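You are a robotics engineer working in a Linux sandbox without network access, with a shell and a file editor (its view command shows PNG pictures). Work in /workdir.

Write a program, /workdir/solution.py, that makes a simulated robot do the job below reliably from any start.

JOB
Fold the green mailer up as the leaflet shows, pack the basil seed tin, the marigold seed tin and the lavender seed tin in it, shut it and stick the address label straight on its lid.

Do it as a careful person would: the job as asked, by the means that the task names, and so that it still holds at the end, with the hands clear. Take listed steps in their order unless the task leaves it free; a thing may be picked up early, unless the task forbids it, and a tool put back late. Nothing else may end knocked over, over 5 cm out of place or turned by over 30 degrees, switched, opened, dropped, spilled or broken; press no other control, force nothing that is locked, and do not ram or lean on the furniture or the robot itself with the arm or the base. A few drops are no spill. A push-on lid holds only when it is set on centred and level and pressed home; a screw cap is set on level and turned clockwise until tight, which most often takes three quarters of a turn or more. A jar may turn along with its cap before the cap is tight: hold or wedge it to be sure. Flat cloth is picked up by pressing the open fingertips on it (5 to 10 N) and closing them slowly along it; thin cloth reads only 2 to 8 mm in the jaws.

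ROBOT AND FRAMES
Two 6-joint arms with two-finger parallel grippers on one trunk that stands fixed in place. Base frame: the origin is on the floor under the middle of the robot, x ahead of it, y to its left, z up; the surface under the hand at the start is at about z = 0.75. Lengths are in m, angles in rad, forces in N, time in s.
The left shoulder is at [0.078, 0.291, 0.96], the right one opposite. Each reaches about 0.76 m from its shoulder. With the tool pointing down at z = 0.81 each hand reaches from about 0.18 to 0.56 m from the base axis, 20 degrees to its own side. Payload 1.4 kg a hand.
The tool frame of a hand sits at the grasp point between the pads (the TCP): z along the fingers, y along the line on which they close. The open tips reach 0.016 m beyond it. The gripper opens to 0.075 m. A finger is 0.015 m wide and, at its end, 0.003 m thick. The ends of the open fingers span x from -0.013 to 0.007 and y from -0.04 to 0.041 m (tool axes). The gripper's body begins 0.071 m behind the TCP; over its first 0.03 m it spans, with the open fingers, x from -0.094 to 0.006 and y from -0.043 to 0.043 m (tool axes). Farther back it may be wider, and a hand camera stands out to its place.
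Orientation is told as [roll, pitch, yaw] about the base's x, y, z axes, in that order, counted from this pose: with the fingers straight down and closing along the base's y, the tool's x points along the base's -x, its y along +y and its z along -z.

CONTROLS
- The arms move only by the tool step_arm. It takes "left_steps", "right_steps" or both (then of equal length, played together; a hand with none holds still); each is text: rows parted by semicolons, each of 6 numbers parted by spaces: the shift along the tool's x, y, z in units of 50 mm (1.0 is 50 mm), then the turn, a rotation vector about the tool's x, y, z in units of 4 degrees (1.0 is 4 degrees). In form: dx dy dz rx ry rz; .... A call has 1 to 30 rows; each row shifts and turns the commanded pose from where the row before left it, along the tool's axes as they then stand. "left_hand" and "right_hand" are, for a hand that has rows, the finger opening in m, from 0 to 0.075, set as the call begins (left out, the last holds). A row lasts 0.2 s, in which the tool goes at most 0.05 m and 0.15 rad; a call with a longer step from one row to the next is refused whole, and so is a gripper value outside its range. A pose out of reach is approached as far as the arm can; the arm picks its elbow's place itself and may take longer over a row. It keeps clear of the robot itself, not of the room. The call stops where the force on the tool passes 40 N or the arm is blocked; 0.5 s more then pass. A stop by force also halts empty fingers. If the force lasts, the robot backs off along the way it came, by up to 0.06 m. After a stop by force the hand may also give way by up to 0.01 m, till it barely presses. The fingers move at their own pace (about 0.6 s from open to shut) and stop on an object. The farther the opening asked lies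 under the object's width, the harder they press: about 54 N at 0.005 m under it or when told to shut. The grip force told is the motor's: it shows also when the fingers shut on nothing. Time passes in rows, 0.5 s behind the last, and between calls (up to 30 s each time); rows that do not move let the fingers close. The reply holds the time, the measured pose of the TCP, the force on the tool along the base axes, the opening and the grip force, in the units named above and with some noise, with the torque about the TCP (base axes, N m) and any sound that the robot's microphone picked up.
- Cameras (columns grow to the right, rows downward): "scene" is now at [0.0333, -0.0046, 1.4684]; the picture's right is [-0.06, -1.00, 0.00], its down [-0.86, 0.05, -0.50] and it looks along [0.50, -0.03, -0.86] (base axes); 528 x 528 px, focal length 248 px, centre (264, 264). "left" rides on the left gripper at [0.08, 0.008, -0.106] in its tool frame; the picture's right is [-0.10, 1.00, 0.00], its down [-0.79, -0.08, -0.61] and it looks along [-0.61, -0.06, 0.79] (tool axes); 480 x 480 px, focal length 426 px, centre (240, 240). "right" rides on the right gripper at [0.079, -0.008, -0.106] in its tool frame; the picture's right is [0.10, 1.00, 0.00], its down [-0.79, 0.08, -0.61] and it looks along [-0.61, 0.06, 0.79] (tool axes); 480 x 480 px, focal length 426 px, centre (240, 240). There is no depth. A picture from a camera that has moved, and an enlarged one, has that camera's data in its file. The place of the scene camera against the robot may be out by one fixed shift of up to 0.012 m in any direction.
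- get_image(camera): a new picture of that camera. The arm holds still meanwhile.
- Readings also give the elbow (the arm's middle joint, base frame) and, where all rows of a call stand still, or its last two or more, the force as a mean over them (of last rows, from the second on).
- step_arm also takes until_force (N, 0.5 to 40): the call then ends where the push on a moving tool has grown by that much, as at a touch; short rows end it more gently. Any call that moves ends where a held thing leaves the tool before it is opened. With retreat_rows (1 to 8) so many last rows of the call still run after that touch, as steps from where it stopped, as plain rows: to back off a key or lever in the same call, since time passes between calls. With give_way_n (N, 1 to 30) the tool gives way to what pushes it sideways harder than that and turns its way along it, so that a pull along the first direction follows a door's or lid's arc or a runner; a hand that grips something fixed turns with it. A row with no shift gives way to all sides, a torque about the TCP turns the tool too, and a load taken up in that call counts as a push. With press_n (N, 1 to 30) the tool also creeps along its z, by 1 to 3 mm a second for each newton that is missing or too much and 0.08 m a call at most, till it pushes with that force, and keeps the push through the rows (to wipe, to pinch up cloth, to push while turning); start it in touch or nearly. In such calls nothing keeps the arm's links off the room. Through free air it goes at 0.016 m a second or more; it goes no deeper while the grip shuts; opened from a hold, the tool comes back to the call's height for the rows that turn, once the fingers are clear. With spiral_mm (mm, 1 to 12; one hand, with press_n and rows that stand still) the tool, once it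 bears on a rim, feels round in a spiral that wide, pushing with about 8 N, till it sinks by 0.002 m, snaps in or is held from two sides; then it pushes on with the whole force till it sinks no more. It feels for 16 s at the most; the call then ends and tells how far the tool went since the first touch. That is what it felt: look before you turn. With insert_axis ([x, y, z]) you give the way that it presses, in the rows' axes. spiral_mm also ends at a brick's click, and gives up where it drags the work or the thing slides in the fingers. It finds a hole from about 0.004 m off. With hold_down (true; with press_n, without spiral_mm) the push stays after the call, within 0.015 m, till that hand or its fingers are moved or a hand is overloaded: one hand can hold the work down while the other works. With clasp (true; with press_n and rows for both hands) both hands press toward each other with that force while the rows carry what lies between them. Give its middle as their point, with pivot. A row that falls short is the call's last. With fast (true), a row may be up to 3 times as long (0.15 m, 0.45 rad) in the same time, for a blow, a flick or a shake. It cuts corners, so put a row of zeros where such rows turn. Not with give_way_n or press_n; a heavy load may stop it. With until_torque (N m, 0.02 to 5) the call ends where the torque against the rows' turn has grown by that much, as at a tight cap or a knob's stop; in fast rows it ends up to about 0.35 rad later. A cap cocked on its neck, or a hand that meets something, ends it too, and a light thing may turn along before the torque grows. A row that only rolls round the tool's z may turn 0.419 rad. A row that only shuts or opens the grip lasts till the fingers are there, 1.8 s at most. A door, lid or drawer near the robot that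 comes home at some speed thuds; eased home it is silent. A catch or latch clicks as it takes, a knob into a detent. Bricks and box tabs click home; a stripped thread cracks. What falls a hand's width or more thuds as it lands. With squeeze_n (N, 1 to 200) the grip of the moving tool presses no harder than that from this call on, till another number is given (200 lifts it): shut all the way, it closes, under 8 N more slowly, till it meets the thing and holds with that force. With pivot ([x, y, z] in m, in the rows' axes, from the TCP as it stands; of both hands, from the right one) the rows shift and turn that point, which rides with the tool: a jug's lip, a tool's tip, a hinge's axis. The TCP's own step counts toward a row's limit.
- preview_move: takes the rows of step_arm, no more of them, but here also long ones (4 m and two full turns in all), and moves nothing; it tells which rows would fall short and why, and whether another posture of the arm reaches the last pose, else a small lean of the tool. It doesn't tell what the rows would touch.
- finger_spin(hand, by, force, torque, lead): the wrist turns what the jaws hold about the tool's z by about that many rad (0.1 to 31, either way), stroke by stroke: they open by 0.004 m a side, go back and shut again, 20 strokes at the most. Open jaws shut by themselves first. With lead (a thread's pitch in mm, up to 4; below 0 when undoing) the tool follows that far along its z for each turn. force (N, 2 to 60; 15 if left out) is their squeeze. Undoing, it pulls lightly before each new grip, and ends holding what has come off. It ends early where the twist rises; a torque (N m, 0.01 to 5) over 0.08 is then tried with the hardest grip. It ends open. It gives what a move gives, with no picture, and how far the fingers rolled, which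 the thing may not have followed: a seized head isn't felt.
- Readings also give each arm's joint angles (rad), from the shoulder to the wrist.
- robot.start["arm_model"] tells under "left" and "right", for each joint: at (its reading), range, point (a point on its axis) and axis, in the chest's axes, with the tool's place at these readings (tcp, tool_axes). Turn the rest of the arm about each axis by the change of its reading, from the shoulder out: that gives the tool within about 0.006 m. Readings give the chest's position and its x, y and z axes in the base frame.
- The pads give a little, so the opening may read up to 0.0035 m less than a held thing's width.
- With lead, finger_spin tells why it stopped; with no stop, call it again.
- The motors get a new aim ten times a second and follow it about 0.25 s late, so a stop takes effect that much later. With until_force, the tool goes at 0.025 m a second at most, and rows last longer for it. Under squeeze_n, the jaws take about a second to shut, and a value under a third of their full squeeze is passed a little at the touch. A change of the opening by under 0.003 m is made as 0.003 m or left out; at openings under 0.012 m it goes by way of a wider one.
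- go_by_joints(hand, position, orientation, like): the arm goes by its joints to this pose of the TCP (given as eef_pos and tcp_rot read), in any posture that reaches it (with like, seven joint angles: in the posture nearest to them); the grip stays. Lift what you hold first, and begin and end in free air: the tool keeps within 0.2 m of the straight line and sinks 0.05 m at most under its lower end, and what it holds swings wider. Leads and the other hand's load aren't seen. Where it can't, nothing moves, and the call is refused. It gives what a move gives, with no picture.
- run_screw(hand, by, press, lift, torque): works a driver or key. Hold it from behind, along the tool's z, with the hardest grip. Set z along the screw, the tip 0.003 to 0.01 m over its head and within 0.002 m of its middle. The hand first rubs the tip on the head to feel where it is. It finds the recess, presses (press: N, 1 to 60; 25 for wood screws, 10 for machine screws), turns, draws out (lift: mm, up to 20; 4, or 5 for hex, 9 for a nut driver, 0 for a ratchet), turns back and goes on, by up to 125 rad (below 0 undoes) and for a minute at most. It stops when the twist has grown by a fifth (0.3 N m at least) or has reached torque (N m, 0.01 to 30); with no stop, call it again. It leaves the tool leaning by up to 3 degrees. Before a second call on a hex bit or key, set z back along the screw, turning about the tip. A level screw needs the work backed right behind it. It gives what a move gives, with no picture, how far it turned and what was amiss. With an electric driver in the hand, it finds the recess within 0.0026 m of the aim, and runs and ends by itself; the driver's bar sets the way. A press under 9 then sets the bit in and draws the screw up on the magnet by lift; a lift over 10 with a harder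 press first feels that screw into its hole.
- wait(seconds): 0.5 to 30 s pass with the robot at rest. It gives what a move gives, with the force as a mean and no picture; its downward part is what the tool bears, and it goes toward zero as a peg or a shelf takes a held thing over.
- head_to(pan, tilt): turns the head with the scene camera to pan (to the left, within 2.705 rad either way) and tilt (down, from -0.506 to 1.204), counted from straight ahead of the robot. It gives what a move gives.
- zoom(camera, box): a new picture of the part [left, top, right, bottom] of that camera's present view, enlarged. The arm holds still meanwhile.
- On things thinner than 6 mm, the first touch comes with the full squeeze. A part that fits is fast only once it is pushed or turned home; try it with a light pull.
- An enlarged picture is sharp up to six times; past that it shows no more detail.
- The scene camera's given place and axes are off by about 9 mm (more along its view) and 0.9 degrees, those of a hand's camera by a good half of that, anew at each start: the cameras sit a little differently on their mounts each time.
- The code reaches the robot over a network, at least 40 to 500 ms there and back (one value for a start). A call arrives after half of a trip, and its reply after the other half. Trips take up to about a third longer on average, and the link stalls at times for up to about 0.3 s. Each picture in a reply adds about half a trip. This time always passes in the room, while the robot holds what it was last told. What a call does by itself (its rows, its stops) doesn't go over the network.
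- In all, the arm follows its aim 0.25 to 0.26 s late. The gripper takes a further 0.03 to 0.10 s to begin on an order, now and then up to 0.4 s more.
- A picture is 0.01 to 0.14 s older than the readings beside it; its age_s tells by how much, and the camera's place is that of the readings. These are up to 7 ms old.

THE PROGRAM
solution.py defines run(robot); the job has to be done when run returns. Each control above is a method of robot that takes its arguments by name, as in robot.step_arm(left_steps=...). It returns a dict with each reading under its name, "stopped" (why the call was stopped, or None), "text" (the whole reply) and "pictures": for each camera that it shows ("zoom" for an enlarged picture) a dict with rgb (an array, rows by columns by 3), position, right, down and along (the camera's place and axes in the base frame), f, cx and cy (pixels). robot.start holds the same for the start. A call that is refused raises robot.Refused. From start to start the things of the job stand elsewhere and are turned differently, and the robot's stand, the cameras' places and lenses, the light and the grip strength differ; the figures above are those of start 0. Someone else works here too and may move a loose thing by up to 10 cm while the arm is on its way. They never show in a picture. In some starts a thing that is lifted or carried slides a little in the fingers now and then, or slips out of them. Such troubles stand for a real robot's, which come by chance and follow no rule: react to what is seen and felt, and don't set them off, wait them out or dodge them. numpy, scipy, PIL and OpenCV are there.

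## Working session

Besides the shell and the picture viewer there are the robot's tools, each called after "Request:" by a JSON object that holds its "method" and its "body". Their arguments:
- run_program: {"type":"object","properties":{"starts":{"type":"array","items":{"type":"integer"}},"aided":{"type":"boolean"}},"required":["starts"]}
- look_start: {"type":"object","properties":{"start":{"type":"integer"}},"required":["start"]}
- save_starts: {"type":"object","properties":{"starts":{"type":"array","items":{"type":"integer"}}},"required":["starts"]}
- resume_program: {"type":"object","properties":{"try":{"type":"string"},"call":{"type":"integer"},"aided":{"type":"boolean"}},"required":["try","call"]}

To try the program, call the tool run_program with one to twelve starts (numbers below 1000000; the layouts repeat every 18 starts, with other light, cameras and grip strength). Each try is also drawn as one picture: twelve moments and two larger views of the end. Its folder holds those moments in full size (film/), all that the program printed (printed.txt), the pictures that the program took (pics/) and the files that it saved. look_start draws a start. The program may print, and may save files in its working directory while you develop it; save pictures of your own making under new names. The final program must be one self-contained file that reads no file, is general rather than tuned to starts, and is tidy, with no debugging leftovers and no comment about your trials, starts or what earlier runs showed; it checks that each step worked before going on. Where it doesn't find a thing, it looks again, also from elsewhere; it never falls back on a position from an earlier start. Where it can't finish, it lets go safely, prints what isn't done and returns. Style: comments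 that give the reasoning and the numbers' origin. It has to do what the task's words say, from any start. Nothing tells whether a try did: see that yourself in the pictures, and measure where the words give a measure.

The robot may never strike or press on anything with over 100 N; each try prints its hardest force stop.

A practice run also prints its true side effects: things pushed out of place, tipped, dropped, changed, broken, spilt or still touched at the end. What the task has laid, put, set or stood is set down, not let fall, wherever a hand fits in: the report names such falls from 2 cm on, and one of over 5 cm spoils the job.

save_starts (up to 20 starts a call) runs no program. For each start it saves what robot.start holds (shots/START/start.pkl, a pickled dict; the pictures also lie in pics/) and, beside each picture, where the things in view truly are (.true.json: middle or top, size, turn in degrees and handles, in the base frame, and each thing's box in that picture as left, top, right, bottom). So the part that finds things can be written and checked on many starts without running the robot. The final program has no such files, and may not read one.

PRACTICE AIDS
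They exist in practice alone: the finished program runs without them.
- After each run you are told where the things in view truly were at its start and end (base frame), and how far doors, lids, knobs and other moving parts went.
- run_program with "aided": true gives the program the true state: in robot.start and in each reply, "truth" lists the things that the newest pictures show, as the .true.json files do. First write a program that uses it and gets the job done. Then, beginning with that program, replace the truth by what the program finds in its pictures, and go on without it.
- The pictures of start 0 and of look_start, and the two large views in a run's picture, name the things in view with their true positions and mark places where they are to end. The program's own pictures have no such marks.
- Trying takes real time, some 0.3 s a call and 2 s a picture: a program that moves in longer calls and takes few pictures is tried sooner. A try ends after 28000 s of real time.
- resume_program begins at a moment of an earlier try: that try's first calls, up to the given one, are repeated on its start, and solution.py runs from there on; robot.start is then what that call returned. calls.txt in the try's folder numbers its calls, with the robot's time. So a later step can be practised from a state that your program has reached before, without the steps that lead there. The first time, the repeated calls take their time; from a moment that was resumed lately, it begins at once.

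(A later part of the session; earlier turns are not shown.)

```bash
cd /workdir; sed -n 301,544p src/e_job.py; cat dev/aid.py dev/z1.py dev/opt.py dev/p1.py dev/mk.sh
```

```text
    def click_home(self, side):
        outward = 3 * side * self.frame[:3, 0]
        self.clicks = 0
        self.to(side, ridge_press(side, 82, 26), step=3, keep=True)
        for force in (12, 20, 26, 32):
            if self.clicks < 2:
                self.press(side, outward - force * Z)
                log(self, 'f%d' % force, side)  #D
        self.lift_off(side, 50)
        self.lift_off(-side, 50)
        self.park(side, -side)

    def fold_side(self, side):
        needs = self.side_needs(side)
        self.place_for(needs)
        self.set_down(-side, *needs[0][-side], 18)
        self.crease_roll(side)
        for wall in ("front", "back"):
            if self.angles[wall] < 84:
                self.stand_wall(side, wall)
        self.lift_outer_wall(side)
        self.close_side(side)
        self.press_home(side)

    @property
    def opened(self):
        return 180 - self.angles["back"] - self.angles["lid"]

    def lid_needs(self, side, out):
        first = over_tuck(side, out, self.opened, 0)
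        return [{-side: (ridge_hold(-side, -22), 0), side: (tip, 60)} for tip in (first @ back_off(55), first, tuck_grasp(side, out))]

    def take_lid(self, side, out):
        """One hand holds the tray down, the other pulls the lid upright and pinches its tuck."""
        poses = [over_tuck(side, out, opened, self.angles["tuck"]) for opened in np.linspace(self.opened, 90, 5)]
        self.set_down(-side, ridge_hold(-side, -22), 0, 14, above=40)
        self.go(side, poses[0] @ back_off(55), 60)
        self.to(side, *poses, tuck_grasp(side, out))
        self.settle(side)
        self.grip(side, 0)
        snap(self, 'lid', side, -side, at=(0, 40, 100))  #D
        self.angles["lid"], self.angles["tuck"] = 90 - self.angles["back"], 0

    def fold_wing(self, side):
        def sweep(first, last):
            return [wing_push(side, a) for a in np.linspace(first, last, 2 + int(abs(last - first) / 10))]

        poses = sweep(min(self.angles["wing", side], 60) - 28, 145)
        self.place_for(self.lid_needs(-side, 42) + [{-side: (tuck_grasp(-side, 42), 2), side: (tip, 0)} for tip in (poses[0] @ back_off(45), *poses[::6], poses[-1])])
        self.take_lid(-side, 42)
        self.press(-side, -7 * Z)
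        self.lift_off(side, 25)
        self.go(side, poses[0] @ back_off(45))
        self.reach(side, poses[0])
        log(self, 'behind', side, -side)  #D
        self.force_to(side, poses[1:], 6, rows=3)
        self.settle(side, 6)
        snap(self, 'wing', side, -side, at=(0, 40, 100))  #D
        self.call("wait", seconds=10)
        self.to(side, *sweep(135, 60))
        self.to(side, self.at(side) @ back_off(45))
        self.angles["wing", side] = 88
        self.press(-side, 0 * Z, rows=3)
        self.grip(-side, 55)
        self.to(-side, self.at(-side) @ back_off(55))
        self.park(side, -side)

    def fold_tuck(self, side):
        keys = [(90, 0), (105, 40), (135, 85), (160, 122), (174, 144)]
        self.place_for(self.lid_needs(side, 20) + [{-side: (ridge_hold(-side, -22), 0), side: (tuck_grasp(side, 20, *key), 2)} for key in keys[2::2]])
        self.take_lid(side, 20)
        self.force_to(side, [tuck_grasp(side, 20, *key) for key in along(keys, 3)], 6, step=10, rows=3)
        self.settle(side, 6)
        snap(self, 'tuck', side, -side, at=(0, 40, 100))  #D
        self.call("wait", seconds=10)
        self.to(side, *[tuck_grasp(side, 20, *key) for key in along([keys[-1], (135, 82)], 4)])
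        self.grip(side, 35)
        self.to(side, self.at(side) @ back_off(50))
        self.angles.update(lid=-45, tuck=82)
        self.lift_off(-side, 40)
        self.park(side, -side)

    def find_tin(self, name):
        self.see_tray(self.overview())
        found = find_tins(self.zoom(self.tray[:3, 3] + TRAY_RIM * Z, 130), self.tray[:3, 3], 90, TRAY_FLOOR)
        if name not in found:
            raise Trouble(f"the {name} tin is not in view")
        return found[name]

    def pack_tin(self, name):
        hand, place = self.hands[LEFT], TIN_PLACES[name]
        self.place_for([{LEFT: (shift(0, 0, z) @ tip, 50)} for tip in TIN_PLACES.values() for z in (0, 75)])
        foot = self.find_tin(name)
        grasp = tin_grasp(foot, unit([*(hand.arm.foot - foot[:2]), 0]))
        self.travel(LEFT, shift(0, 0, 50) @ grasp, self.blocks(), 64)
        self.move({LEFT: shift(0, 0, 20) @ grasp})
        self.settle(LEFT)
        self.move({LEFT: grasp}, step=6, keep=True)
        self.grip(LEFT, 0, squeeze=25)
        tinlog(self, 'tin', name)  #D
        self.move({LEFT: shift(0, 0, 55) @ grasp})
        self.go(LEFT, shift(0, 0, 75) @ place)
        self.to(LEFT, shift(0, 0, 25) @ place)
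        self.settle(LEFT)
        tinlog(self, 'above', name)  #D
        self.to(LEFT, shift(0, 0, -2) @ place, step=5, keep=True)
        tinlog(self, 'down', name)  #D
        self.grip(LEFT, 50)
        self.to(LEFT, shift(0, 0, 75) @ place, keep=True)
        tinlog(self, 'left', name)  #D
        self.park(LEFT)

    def shut_needs(self, side):
        first = shift(0, 12, 0) @ lid_push(side, self.opened, 72, 0)
        held = [first @ back_off(62), first, lid_push(side, 90, 72, 0), lid_push(side, 50, 72, -8), lid_push(side, *wedge(50, 126))]
        return ([{-side: (ridge_hold(-side, -30), 0), side: (tip, 60)} for tip in held] +
                [{side: (lid_push(side, *key), key[1])} for key in (wedge(19, 126), (0, 60, 0))])

    def shut(self, side):
        def through(*keys):
            for key in keys:
                self.force_to(side, [lid_push(side, *key)], 4, step=5, rows=6, widths={side: key[1]})
                log(self, str(np.round(key)), side)  #D
                if np.linalg.norm(self.hands[side].lag) > 14 or self.hands[side].width > key[1] + 7:
                    raise Trouble("the lid did not follow")

        self.place_for(self.shut_needs(side))
        self.set_down(-side, ridge_hold(-side, -30), 0, 14, above=40)
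        poses = [lid_push(side, opened, 72, np.interp(opened, [54, 75], [-8, 0])) for opened in np.linspace(self.opened, 54, 10)]
        self.go(side, shift(0, 12, 0) @ poses[0] @ back_off(62), 72)
        self.to(side, shift(0, 12, 0) @ poses[0], *poses)
        self.grip(side, 72, squeeze=10)
        through((53, 62, -10), (52, 52, -10), *[wedge(50, tuck) for tuck in (84, 100, 114, 126)])
        snap(self, 'wedge', side, -side, at=(0, 0, 70), half=130)  #D
        self.press(-side, 0 * Z, rows=3)
        self.to(-side, shift(0, 0, 8) @ self.at(-side), shift(0, 0, 8) @ self.at(-side) @ back_off(70))
        through(*[wedge(opened, 126) for opened in (42, 34, 26, 19)])
        snap(self, 'in', side, at=(0, 0, 70), half=130)  #D
        through(wedge(19, 104), (18, 42, 18), (15, 52, 6), (8, 60, 0), (0, 60, 0))
        self.press(side, -12 * Z)
        log(self, 'pressed', side)  #D
        self.grip(side, 60)
        self.lift_off(side, 50)
        self.angles.update(lid=90, tuck=90)
        self.park(side, -side)

    def stick_label(self):
        """The label's far end is put on the lid first, and the rest is lowered onto it."""
        def laid(slope):
            return label_lay(slope, grip)

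        self.see_feeder(self.overview())
        ahead, peel = self.label[:3, 0], [(0, 0), (4, 20), (22, 50), (35, 110)]

        def taking(grip):
            grasp = label_pinch(apply(self.label, (-32, 0, 2)), ahead, *grip)
            return [grasp @ back_off(60)] + [shift(*(up * Z - back * ahead)) @ grasp for back, up in peel]

        grip = max(LABEL_GRIPS, key=lambda grip: min(self.arms[RIGHT].room(taking(grip)), .3))
        self.place_for([{RIGHT: (laid(45), 2)}, {RIGHT: (laid(3), 2), LEFT: (lid_touch(LEFT, 0, 25), 0)}, {RIGHT: (laid(3) @ back_off(50), 12)}])
        before, grasp, *lifting = taking(grip)
        self.travel(RIGHT, before, self.blocks(), 30)
        self.move({RIGHT: grasp @ back_off(12)})
        self.settle(RIGHT)
        self.move({RIGHT: grasp}, step=6, keep=True)
        self.grip(RIGHT, 0)
        self.move({RIGHT: lifting}, step=8)
        lablog(self, 'lifted %s' % (grip,))  #D
        self.go(RIGHT, shift(0, 0, 50) @ laid(47))
        lablog(self, 'above')  #D
        self.to(RIGHT, shift(0, 0, 15) @ laid(47))
        self.settle(RIGHT)
        for slope in (47, 35, 22, 14, 9):
            self.to(RIGHT, laid(slope), step=5, keep=True)
            self.settle(RIGHT, 2, rounds=1)
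        lablog(self, 'laid')  #D
        self.labelled = True
        self.go(LEFT, shift(0, 0, 40) @ lid_touch(LEFT, 0, 12), 0)
        self.reach(LEFT, lid_touch(LEFT, 0, 12))
        self.press(LEFT, -10 * Z)
        self.grip(RIGHT, 14)
        self.to(RIGHT, *[shift(0, -way, .3 * way) @ laid(9) for way in (8, 20, 40)], step=6)
        self.to(RIGHT, self.at(RIGHT) @ back_off(40))
        self.park(RIGHT)
        for y in (36, -12, -38):
            self.lift_off(LEFT, 15)
            self.to(LEFT, shift(0, 0, 15) @ lid_touch(LEFT, 0, y), lid_touch(LEFT, 0, y), step=8)
            self.press(LEFT, -8 * Z)
        self.lift_off(LEFT, 40)
        self.park(LEFT)
        lablog(self, 'done')  #D

    def duties(self):
        """The steps in the leaflet's order: what is to be done, whether it is, and the method with its arguments."""
        angles, shut = self.angles, self.opened < 5
        yield "fold up the front wall", angles["front"] > 68, self.fold_front
        yield "fold up the back wall", angles["back"] > 68, self.fold_back
        for side in (RIGHT, LEFT):
            for wall in ("front", "back"):
                yield f"fold in the {NAME[side]} {wall} ear", angles[wall + " ear", side] > 75, self.fold_ear, side, wall
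        for side in (RIGHT, LEFT):
            yield f"roll over the {NAME[side]} side wall", angles["top", side] + angles["inner", side] > 172, self.fold_side, side
        for side in (LEFT, RIGHT):
            yield f"fold in the {NAME[side]} wing", shut or angles["wing", side] > 72, self.fold_wing, side
        yield "fold in the tuck", shut or angles["tuck"] > 65, self.fold_tuck, RIGHT
        for name in TIN_PLACES:
            yield f"pack the {name} tin", name in self.packed, self.pack_tin, name
        yield "shut the lid", shut, self.shut, RIGHT
        yield "stick on the label", self.labelled, self.stick_label

    def withdraw(self):
        """Lets go and backs out the way the fingers went in; a hand that holds the mailer down goes last."""
        for side, hand in sorted(self.hands.items(), key=lambda item: np.linalg.norm(item[1].push)):
            if np.abs(hand.q - PARKED).max() < .1:
                continue
            self.play({side: [hand.q] * 4}, {side: min(hand.width + 12, 75)}, {side: 0 * Z}, squeeze_n=200)
            for goal in (shift(0, 0, 10) @ hand.tip @ back_off(55), shift(0, 0, 45) @ hand.tip):
                try:
                    self.move({side: goal})
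                    break
                except Trouble:
                    continue
        self.look(parked=False)
        self.park(RIGHT, LEFT)

    def work(self):
        """Does the first step that is not done, looks at what came of it, and so on."""
        tries = {}
        while True:
            self.look()
            what, _, step, *arguments = next((duty for duty in self.duties() if not duty[1]), (None, None, None))
            if not what:
                return
            tries[what] = tries.get(what, 0) + 1
            if tries[what] > MAX_TRIES:
                raise Trouble(f"could not {what}")
            begin(self, what)  #D
            try:
                step(*arguments)
            except Trouble as trouble:
                print(f"While trying to {what}: {trouble}")
                log(self, 'TROUBLE %s' % trouble, RIGHT, LEFT)  #D
                self.withdraw()


# ================= dev only: truth, snapshots, save/resume
import pickle,os,time
np.set_printoptions(suppress=True,linewidth=200)
CAL3={1:([7.4,.1,11.9,14.3,28.7,-34.7],[0,.5,-4.8,16.5,-2.4,0]),-1:([-20.1,34.1,-45.8,78.8,-6.5,-24.6],[0,-1,1.6,16.2,7.1,0])}
TN={'front wall':'front','back wall':'back','lid':'lid','tuck flap':'tuck'}
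for _s in(1,-1):
    for _a,_b in(('front ear','front ear'),('back ear','back ear'),('outer wall','outer'),('wall top','top'),('inner wall','inner'),('lid wing','wing')): TN[NAME[_s]+' '+_a]=(_b,_s)
def say(*a): print(*a,file=open('log.txt','a'))
def short(k): return k if isinstance(k,str) else 'RL'[k[1]<0]+''.join(w[0] for w in k[0].split())
class Count:
    def __init__(s,rb,n): s.rb=rb; s.n=n; s.start=rb.start; s.truth={}; s.last=rb.start; s.note(rb.start)
    def note(s,r):
        s.last=r if 't' in r else s.last
        new={t['name']:t for t in r.get('truth',[])}; s.truth.update(new)
        if 'green mailer' not in new and new.get('green mailer lid',{}).get('now',0)>80:
            l=new['green mailer lid']; s.truth['green mailer']=dict(name='green mailer',centre=[*l['centre'][:2],.751],yaw=np.degrees(np.arctan2(l['axis'][0],-l['axis'][1]))-90,tilt=0)
        for l in r.get('text','').split('\n'):
            if s.n and l.strip() and not l.startswith(('t:','left_','right_','chest','head pan','zoom','truth','left joints','right joints','stops so far','taken')) and 'of its own' not in l and 'joints allow' not in l: say('   SAYS',s.n,l[:260])
    def __getattr__(s,k):
        f=getattr(s.rb,k)
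        def g(**kw):
            s.n+=1; r=f(**kw); s.note(r); return r
        return g
def dump(o):
    if isinstance(o,Count): return None
    if isinstance(o,dict): return {k:dump(v) for k,v in o.items()}
    if isinstance(o,list): return [dump(v) for v in o]
    if type(o).__name__ in globals() and hasattr(o,'__dict__'): return ('OBJ',type(o).__name__,dump(o.__dict__))
    return o
def undump(o,rb):
    if isinstance(o,dict): return {k:(rb if k=='robot' else undump(v,rb)) for k,v in o.items()}
    if isinstance(o,list): return [undump(v,rb) for v in o]
    if isinstance(o,tuple) and len(o)==3 and isinstance(o[0],str) and o[0]=='OBJ':
        c=globals()[o[1]]; x=c.__new__(c); x.__dict__.update(undump(o[2],rb)); return x
    return o
def save(job,name):
    job.last=None
    pickle.dump((dump(job),job.robot.n,job.robot.truth),open(name+'.pkl','wb')); say('SAVED',name,'call',job.robot.n,'t=%.0f'%job.robot.last.get('t',0))
def load(robot,path):
    d,n,tr=pickle.load(open('/workdir/runs/'+path+'.pkl','rb')); rb=Count(robot,n); rb.truth={**tr,**rb.truth}; j=undump(d,rb); j.clicks=0
    j.arms={sd:h.arm for sd,h in j.hands.items()}; j.calibration.arms=j.arms; rb.start=pickle.load(open('/workdir/runs/'+path.split('/')[0]+'/start.pkl','rb')); pickle.dump(rb.start,open('start.pkl','wb'))
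    return j
def true_state(rb):
    m=rb.truth['green mailer']
    return box_frame(m['centre'][0]*1000,m['centre'][1]*1000,m['yaw']+90),{**dict.fromkeys(PANELS,0),**{TN[n[13:]]:t['now'] for n,t in rb.truth.items() if 'now' in t and n[13:] in TN}}
def gauge(job): return getattr(job,'G',np.eye(4))
def truly(job,name): return apply(gauge(job),np.array(job.robot.truth[name]['centre'])*1000)
def aided(job): return 'green mailer' in job.robot.truth
SHOTS=[]; LASTA={}; DATA=[]
def shot(pic,tag):
    im=cv2.resize(pic['rgb'][...,::-1].copy(),(400,400),interpolation=cv2.INTER_AREA); cv2.putText(im,str(tag),(3,14),0,.5,(0,255,255),1); SHOTS.append(im)
    p=(len(SHOTS)-1)//12*12; S=SHOTS[p:p+12]; S=S+[S[0]*0]*(-len(S)%4); say('   [m%d #%d]'%(p//12,len(SHOTS)-p))
    cv2.imwrite('m%d.jpg'%(p//12),np.vstack([np.hstack(S[i:i+4]) for i in range(0,len(S),4)]))
def angs(a,ref={}): return ' '.join('%s=%.0f'%(short(k),v) for k,v in a.items() if abs(v-ref.get(k,0))>1.5)
def log(job,tag,*sides):
    o='%s'%tag; Bi=inverse(job.frame)
    for s in sides:
        h=job.hands[s]; o+=' %s p=%s lag=%s rot=%.0f F=%s w=%.1f'%(h.name[0].upper(),np.round(apply(Bi,h.tip[:3,3])).astype(int),np.round(Bi[:3,:3]@h.lag).astype(int),gap(h.tip,h.wanted)[1],np.round(Bi[:3,:3]@h.force).astype(int),h.width)
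    if aided(job):
        F,a=true_state(job.robot); F=gauge(job)@F
        o+=' | '+angs(a,{} if tag=='look' else LASTA)+' | box %s %.0f tilt %s'%(np.round(apply(Bi,F[:3,3])[:2]).astype(int),place_of(F)[2]-place_of(job.frame)[2],job.robot.truth['green mailer']['tilt']); LASTA.update({k:v for k,v in a.items() if abs(v-LASTA.get(k,0))>1.5})
    say(o)
def snap(job,tag,*sides,at=(0,20,40),half=170):
    job.zoom(apply(job.frame,at),half); shot(job.last,tag); log(job,tag,*sides)
def handsnap(job,side,tag): job.hand_picture(side); shot(job.last,tag)
def keep(job,kind,**more):
    d=dict(job.last); d['rgb']=cv2.imencode('.png',d['rgb'])[1]; d.pop('truth',0)
    e=dict(kind=kind,data=d,scene=job.calibration.scene,frame=job.frame,angles=dict(job.angles),doing=getattr(job,'doing',''),G=gauge(job),truth=dict(job.robot.truth),**more)
    pickle.dump(e,open('data.pkl','ab'))
def callog(job,side,picture,q,fit):
    keep(job,'cal',side=side,q=q,fit=fit,hq=job.hands[side].q,lead=job.hands[side].lead)
    say('cal',side,None if not fit else nudge_of(inverse(job.frame)@picture.place@inverse(fit[0])).round(1))
def glancelog(job,area):
    keep(job,'glance',area=area); log(job,'glance %.0f'%area)
def tinlog(job,tag,name):
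    if tag in('tin','left'): job.zoom(job.hands[LEFT].tip[:3,3],130); shot(job.last,tag)
    log(job,tag,LEFT)
    if aided(job) and name+' seed tin' in job.robot.truth:
        t=truly(job,name+' seed tin'); say('     tin in box',apply(inverse(job.frame),t).round(),'in hand',apply(inverse(job.hands[LEFT].tip),t).round(),job.robot.truth[name+' seed tin']['tilt'])
def lablog(job,tag):
    job.hand_picture(RIGHT); keep(job,'labelhand',tag=tag,tip=job.hands[RIGHT].tip,cam=job.arms[RIGHT].camera(job.hands[RIGHT].q)); shot(job.last,tag)
    if not tag.startswith('lifted'): snap(job,tag,RIGHT,at=(0,0,60),half=110); keep(job,'labelscene',tag=tag,tip=job.hands[RIGHT].tip)
    if aided(job):
        t=job.robot.truth['address label']; F=gauge(job)@true_state(job.robot)[0]
        say('     label',apply(inverse(F),truly(job,'address label')).round(),'yaw',round(t['yaw']+90-place_of(true_state(job.robot)[0])[2]),'tilt',t['tilt'],t['foot_top_z'])
def begin(job,what):
    job.doing=what; say('=====',what); job.nb=getattr(job,'nb',0)+1; save(job,'s%d'%job.nb)
def quick(robot,cls):
    """Start with the calibration of an earlier try of the same start."""
    import glob
    pickle.dump(robot.start,open('start.pkl','wb'))
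    src=[p for p in sorted(glob.glob('/workdir/runs/*/cal.pkl')) if np.allclose(pickle.load(open(p[:-7]+'start.pkl','rb'))['left_eef_pos'],robot.start['left_eef_pos'],atol=2e-4) and np.allclose(pickle.load(open(p[:-7]+'start.pkl','rb'))['pictures']['scene']['f'],robot.start['pictures']['scene']['f'])][-1]
    old=undump(pickle.load(open(src,'rb'))[0],None); j=cls(Count(robot,0)); j.park(RIGHT,LEFT); j.call('head_to',pan=-.08,tilt=1.05)
    j.calibration=old.calibration; j.calibration.arms=j.arms; j.calibration.use(np.r_[j.calibration.errors,j.calibration.places.ravel()])
    j.frame,j.G=old.frame,old.G; j.see_room(); say('from',src); return j
class Truthful:
    def look(s,parked=True):
        if parked: s.view_mailer(); keep(s,'look'); shot(s.last,'look')
        log(s,'look'); F,s.angles=true_state(s.robot); s.frame=s.G@F
        for n in TIN_PLACES:
            if n+' seed tin' in s.robot.truth and (np.abs(apply(inverse(s.frame),truly(s,n+' seed tin')))<(80,50,30)).all(): s.packed[n]=1
class Exp(Truthful,Job): pass
MAX_TRIES=2
def run(robot):
    pickle.dump(robot.start,open('start.pkl','wb'))
    j=Exp(Count(robot,0)); t=time.time(); j.survey()
    F,_=true_state(j.robot); j.G=j.frame@inverse(F)
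    say('gauge',(place_of(j.frame)-place_of(F)).round(1),'edge',j.edge,'tray',(j.tray[:3,3]-truly(j,'seed tin tray')).round(),'label',(j.label[:3,3]-truly(j,'address label')).round(),'%.0fs'%(time.time()-t))
    for a in j.arms.values(): say((a.offset*1000).round(1),(a.sag*1000).round(1),nudge_of(a.mount).round(1))
    save(j,'cal')
    if CAL_ONLY: return
    try: j.work()
    except Trouble as e: print('GAVE UP',e)
CAL_ONLY=False
def edges():
    o=[]
    for x in(-72,-35,35,72):
        for c in(1,-1):
            for l in(5,14,28): o.append(('front',Edge((x,-103,0),-Y,62,c*X,l),'x%d c%d l%d'%(x,c,l)))
    for c in(1,-1):
        for l in(5,14,28):
            o.append(('tuck',Edge((0,253.3,0),Y,62,c*X,l),'c%d l%d'%(c,l)))
            for s in(1,-1): o.append((('inner',s),Edge((s*188.5,-22,0),s*X,46,c*Y,l),'c%d l%d'%(c,l)))
    return o
def reachable(j):
    P=Placer(j.arms,[*ROBOT,*j.things.values()],j.edge,0); o=[]
    for n,e,t in edges():
        for s in(1,-1):
            r=P.rate(place_of(j.frame),[{s:(T,68)} for T in(e.pry(0),e.pry(14),shift(0,0,30)@e.pry(0))],np.zeros((1,3)))
            if r>.45: o.append((n,s,e,t))
    rng=np.random.default_rng(0); rng.shuffle(o:=np.array(o,object)); o=list(o); o.sort(key=lambda a:sum(b[0]==a[0] for b in o[:0])); 
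    pick=[]
    for k in range(3):
        for n in('front','tuck',('inner',1),('inner',-1)):
            c=[a for a in o if a[0]==n]
            if len(c)>k: pick.append(c[k])
    return pick
def tilt_of(j,s,e):
    y=(inverse(j.frame)@j.hands[s].tip)[:3,1]; y=y*np.sign(y@e.outward); y0=e.pry(0)[:3,1]; y0=y0*np.sign(y0@e.outward)
    return np.degrees(y[2]-y0[2])
def attempt(j,n,s,e,force,squeeze,first):
    h=j.hands[s]; j.frame=j.G@true_state(j.robot)[0]; a0=true_state(j.robot)[1][n]
    j.to(s,shift(0,0,7)@e.pry(first),widths={s:e.span+6}); j.settle(s); j.to(s,e.pry(first),step=4,keep=True); j.press(s,-force*Z)
    p0=apply(inverse(j.frame),h.tip[:3,3]); o='  F%d S%d f%d a0=%.1f at %.0f z%.0f t%.1f |'%(force,squeeze,first,a0,(p0-e.pry(first)[:3,3])@e.outward,p0[2],tilt_of(j,s,e))
    j.grip(s,0,squeeze=squeeze)
    for t in[first]+list(range(first+1,5))+[6,8,11]:
        if t!=first: j.to(s,e.pry(t),step=4,keep=True)
        o+=' %d:%.1f/%.0f/%.1f'%(t,tilt_of(j,s,e),h.width,true_state(j.robot)[1][n])
        if h.width<e.span-25 or true_state(j.robot)[1][n]>6: break
    j.grip(s,e.span+10); j.lift_off(s,15); say(o)
def run(robot):
    j=quick(robot,Exp); j.look()
    for n,s,e,t in reachable(j)[:6]:
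        say(short(n),NAME[s],t); j.go(s,shift(0,0,30)@e.pry(0),e.span+6)
        for v in((25,9,-2),(15,6,-1),(15,9,-1),(20,14,-1)):
            try: attempt(j,n,s,e,*v)
            except Trouble as t: say('  ',v,t); j.grip(s,e.span+10); j.lift_off(s,15)
        j.lift_off(s,40); j.park(s)
#!/bin/bash
cd /workdir; cat src/a_geo.py src/b_motion.py src/c_sight.py src/c_things.py src/d_moves.py src/e_eyes.py src/e_job.py dev/aid.py "$@" > solution.py; python3 -m py_compile solution.py
```

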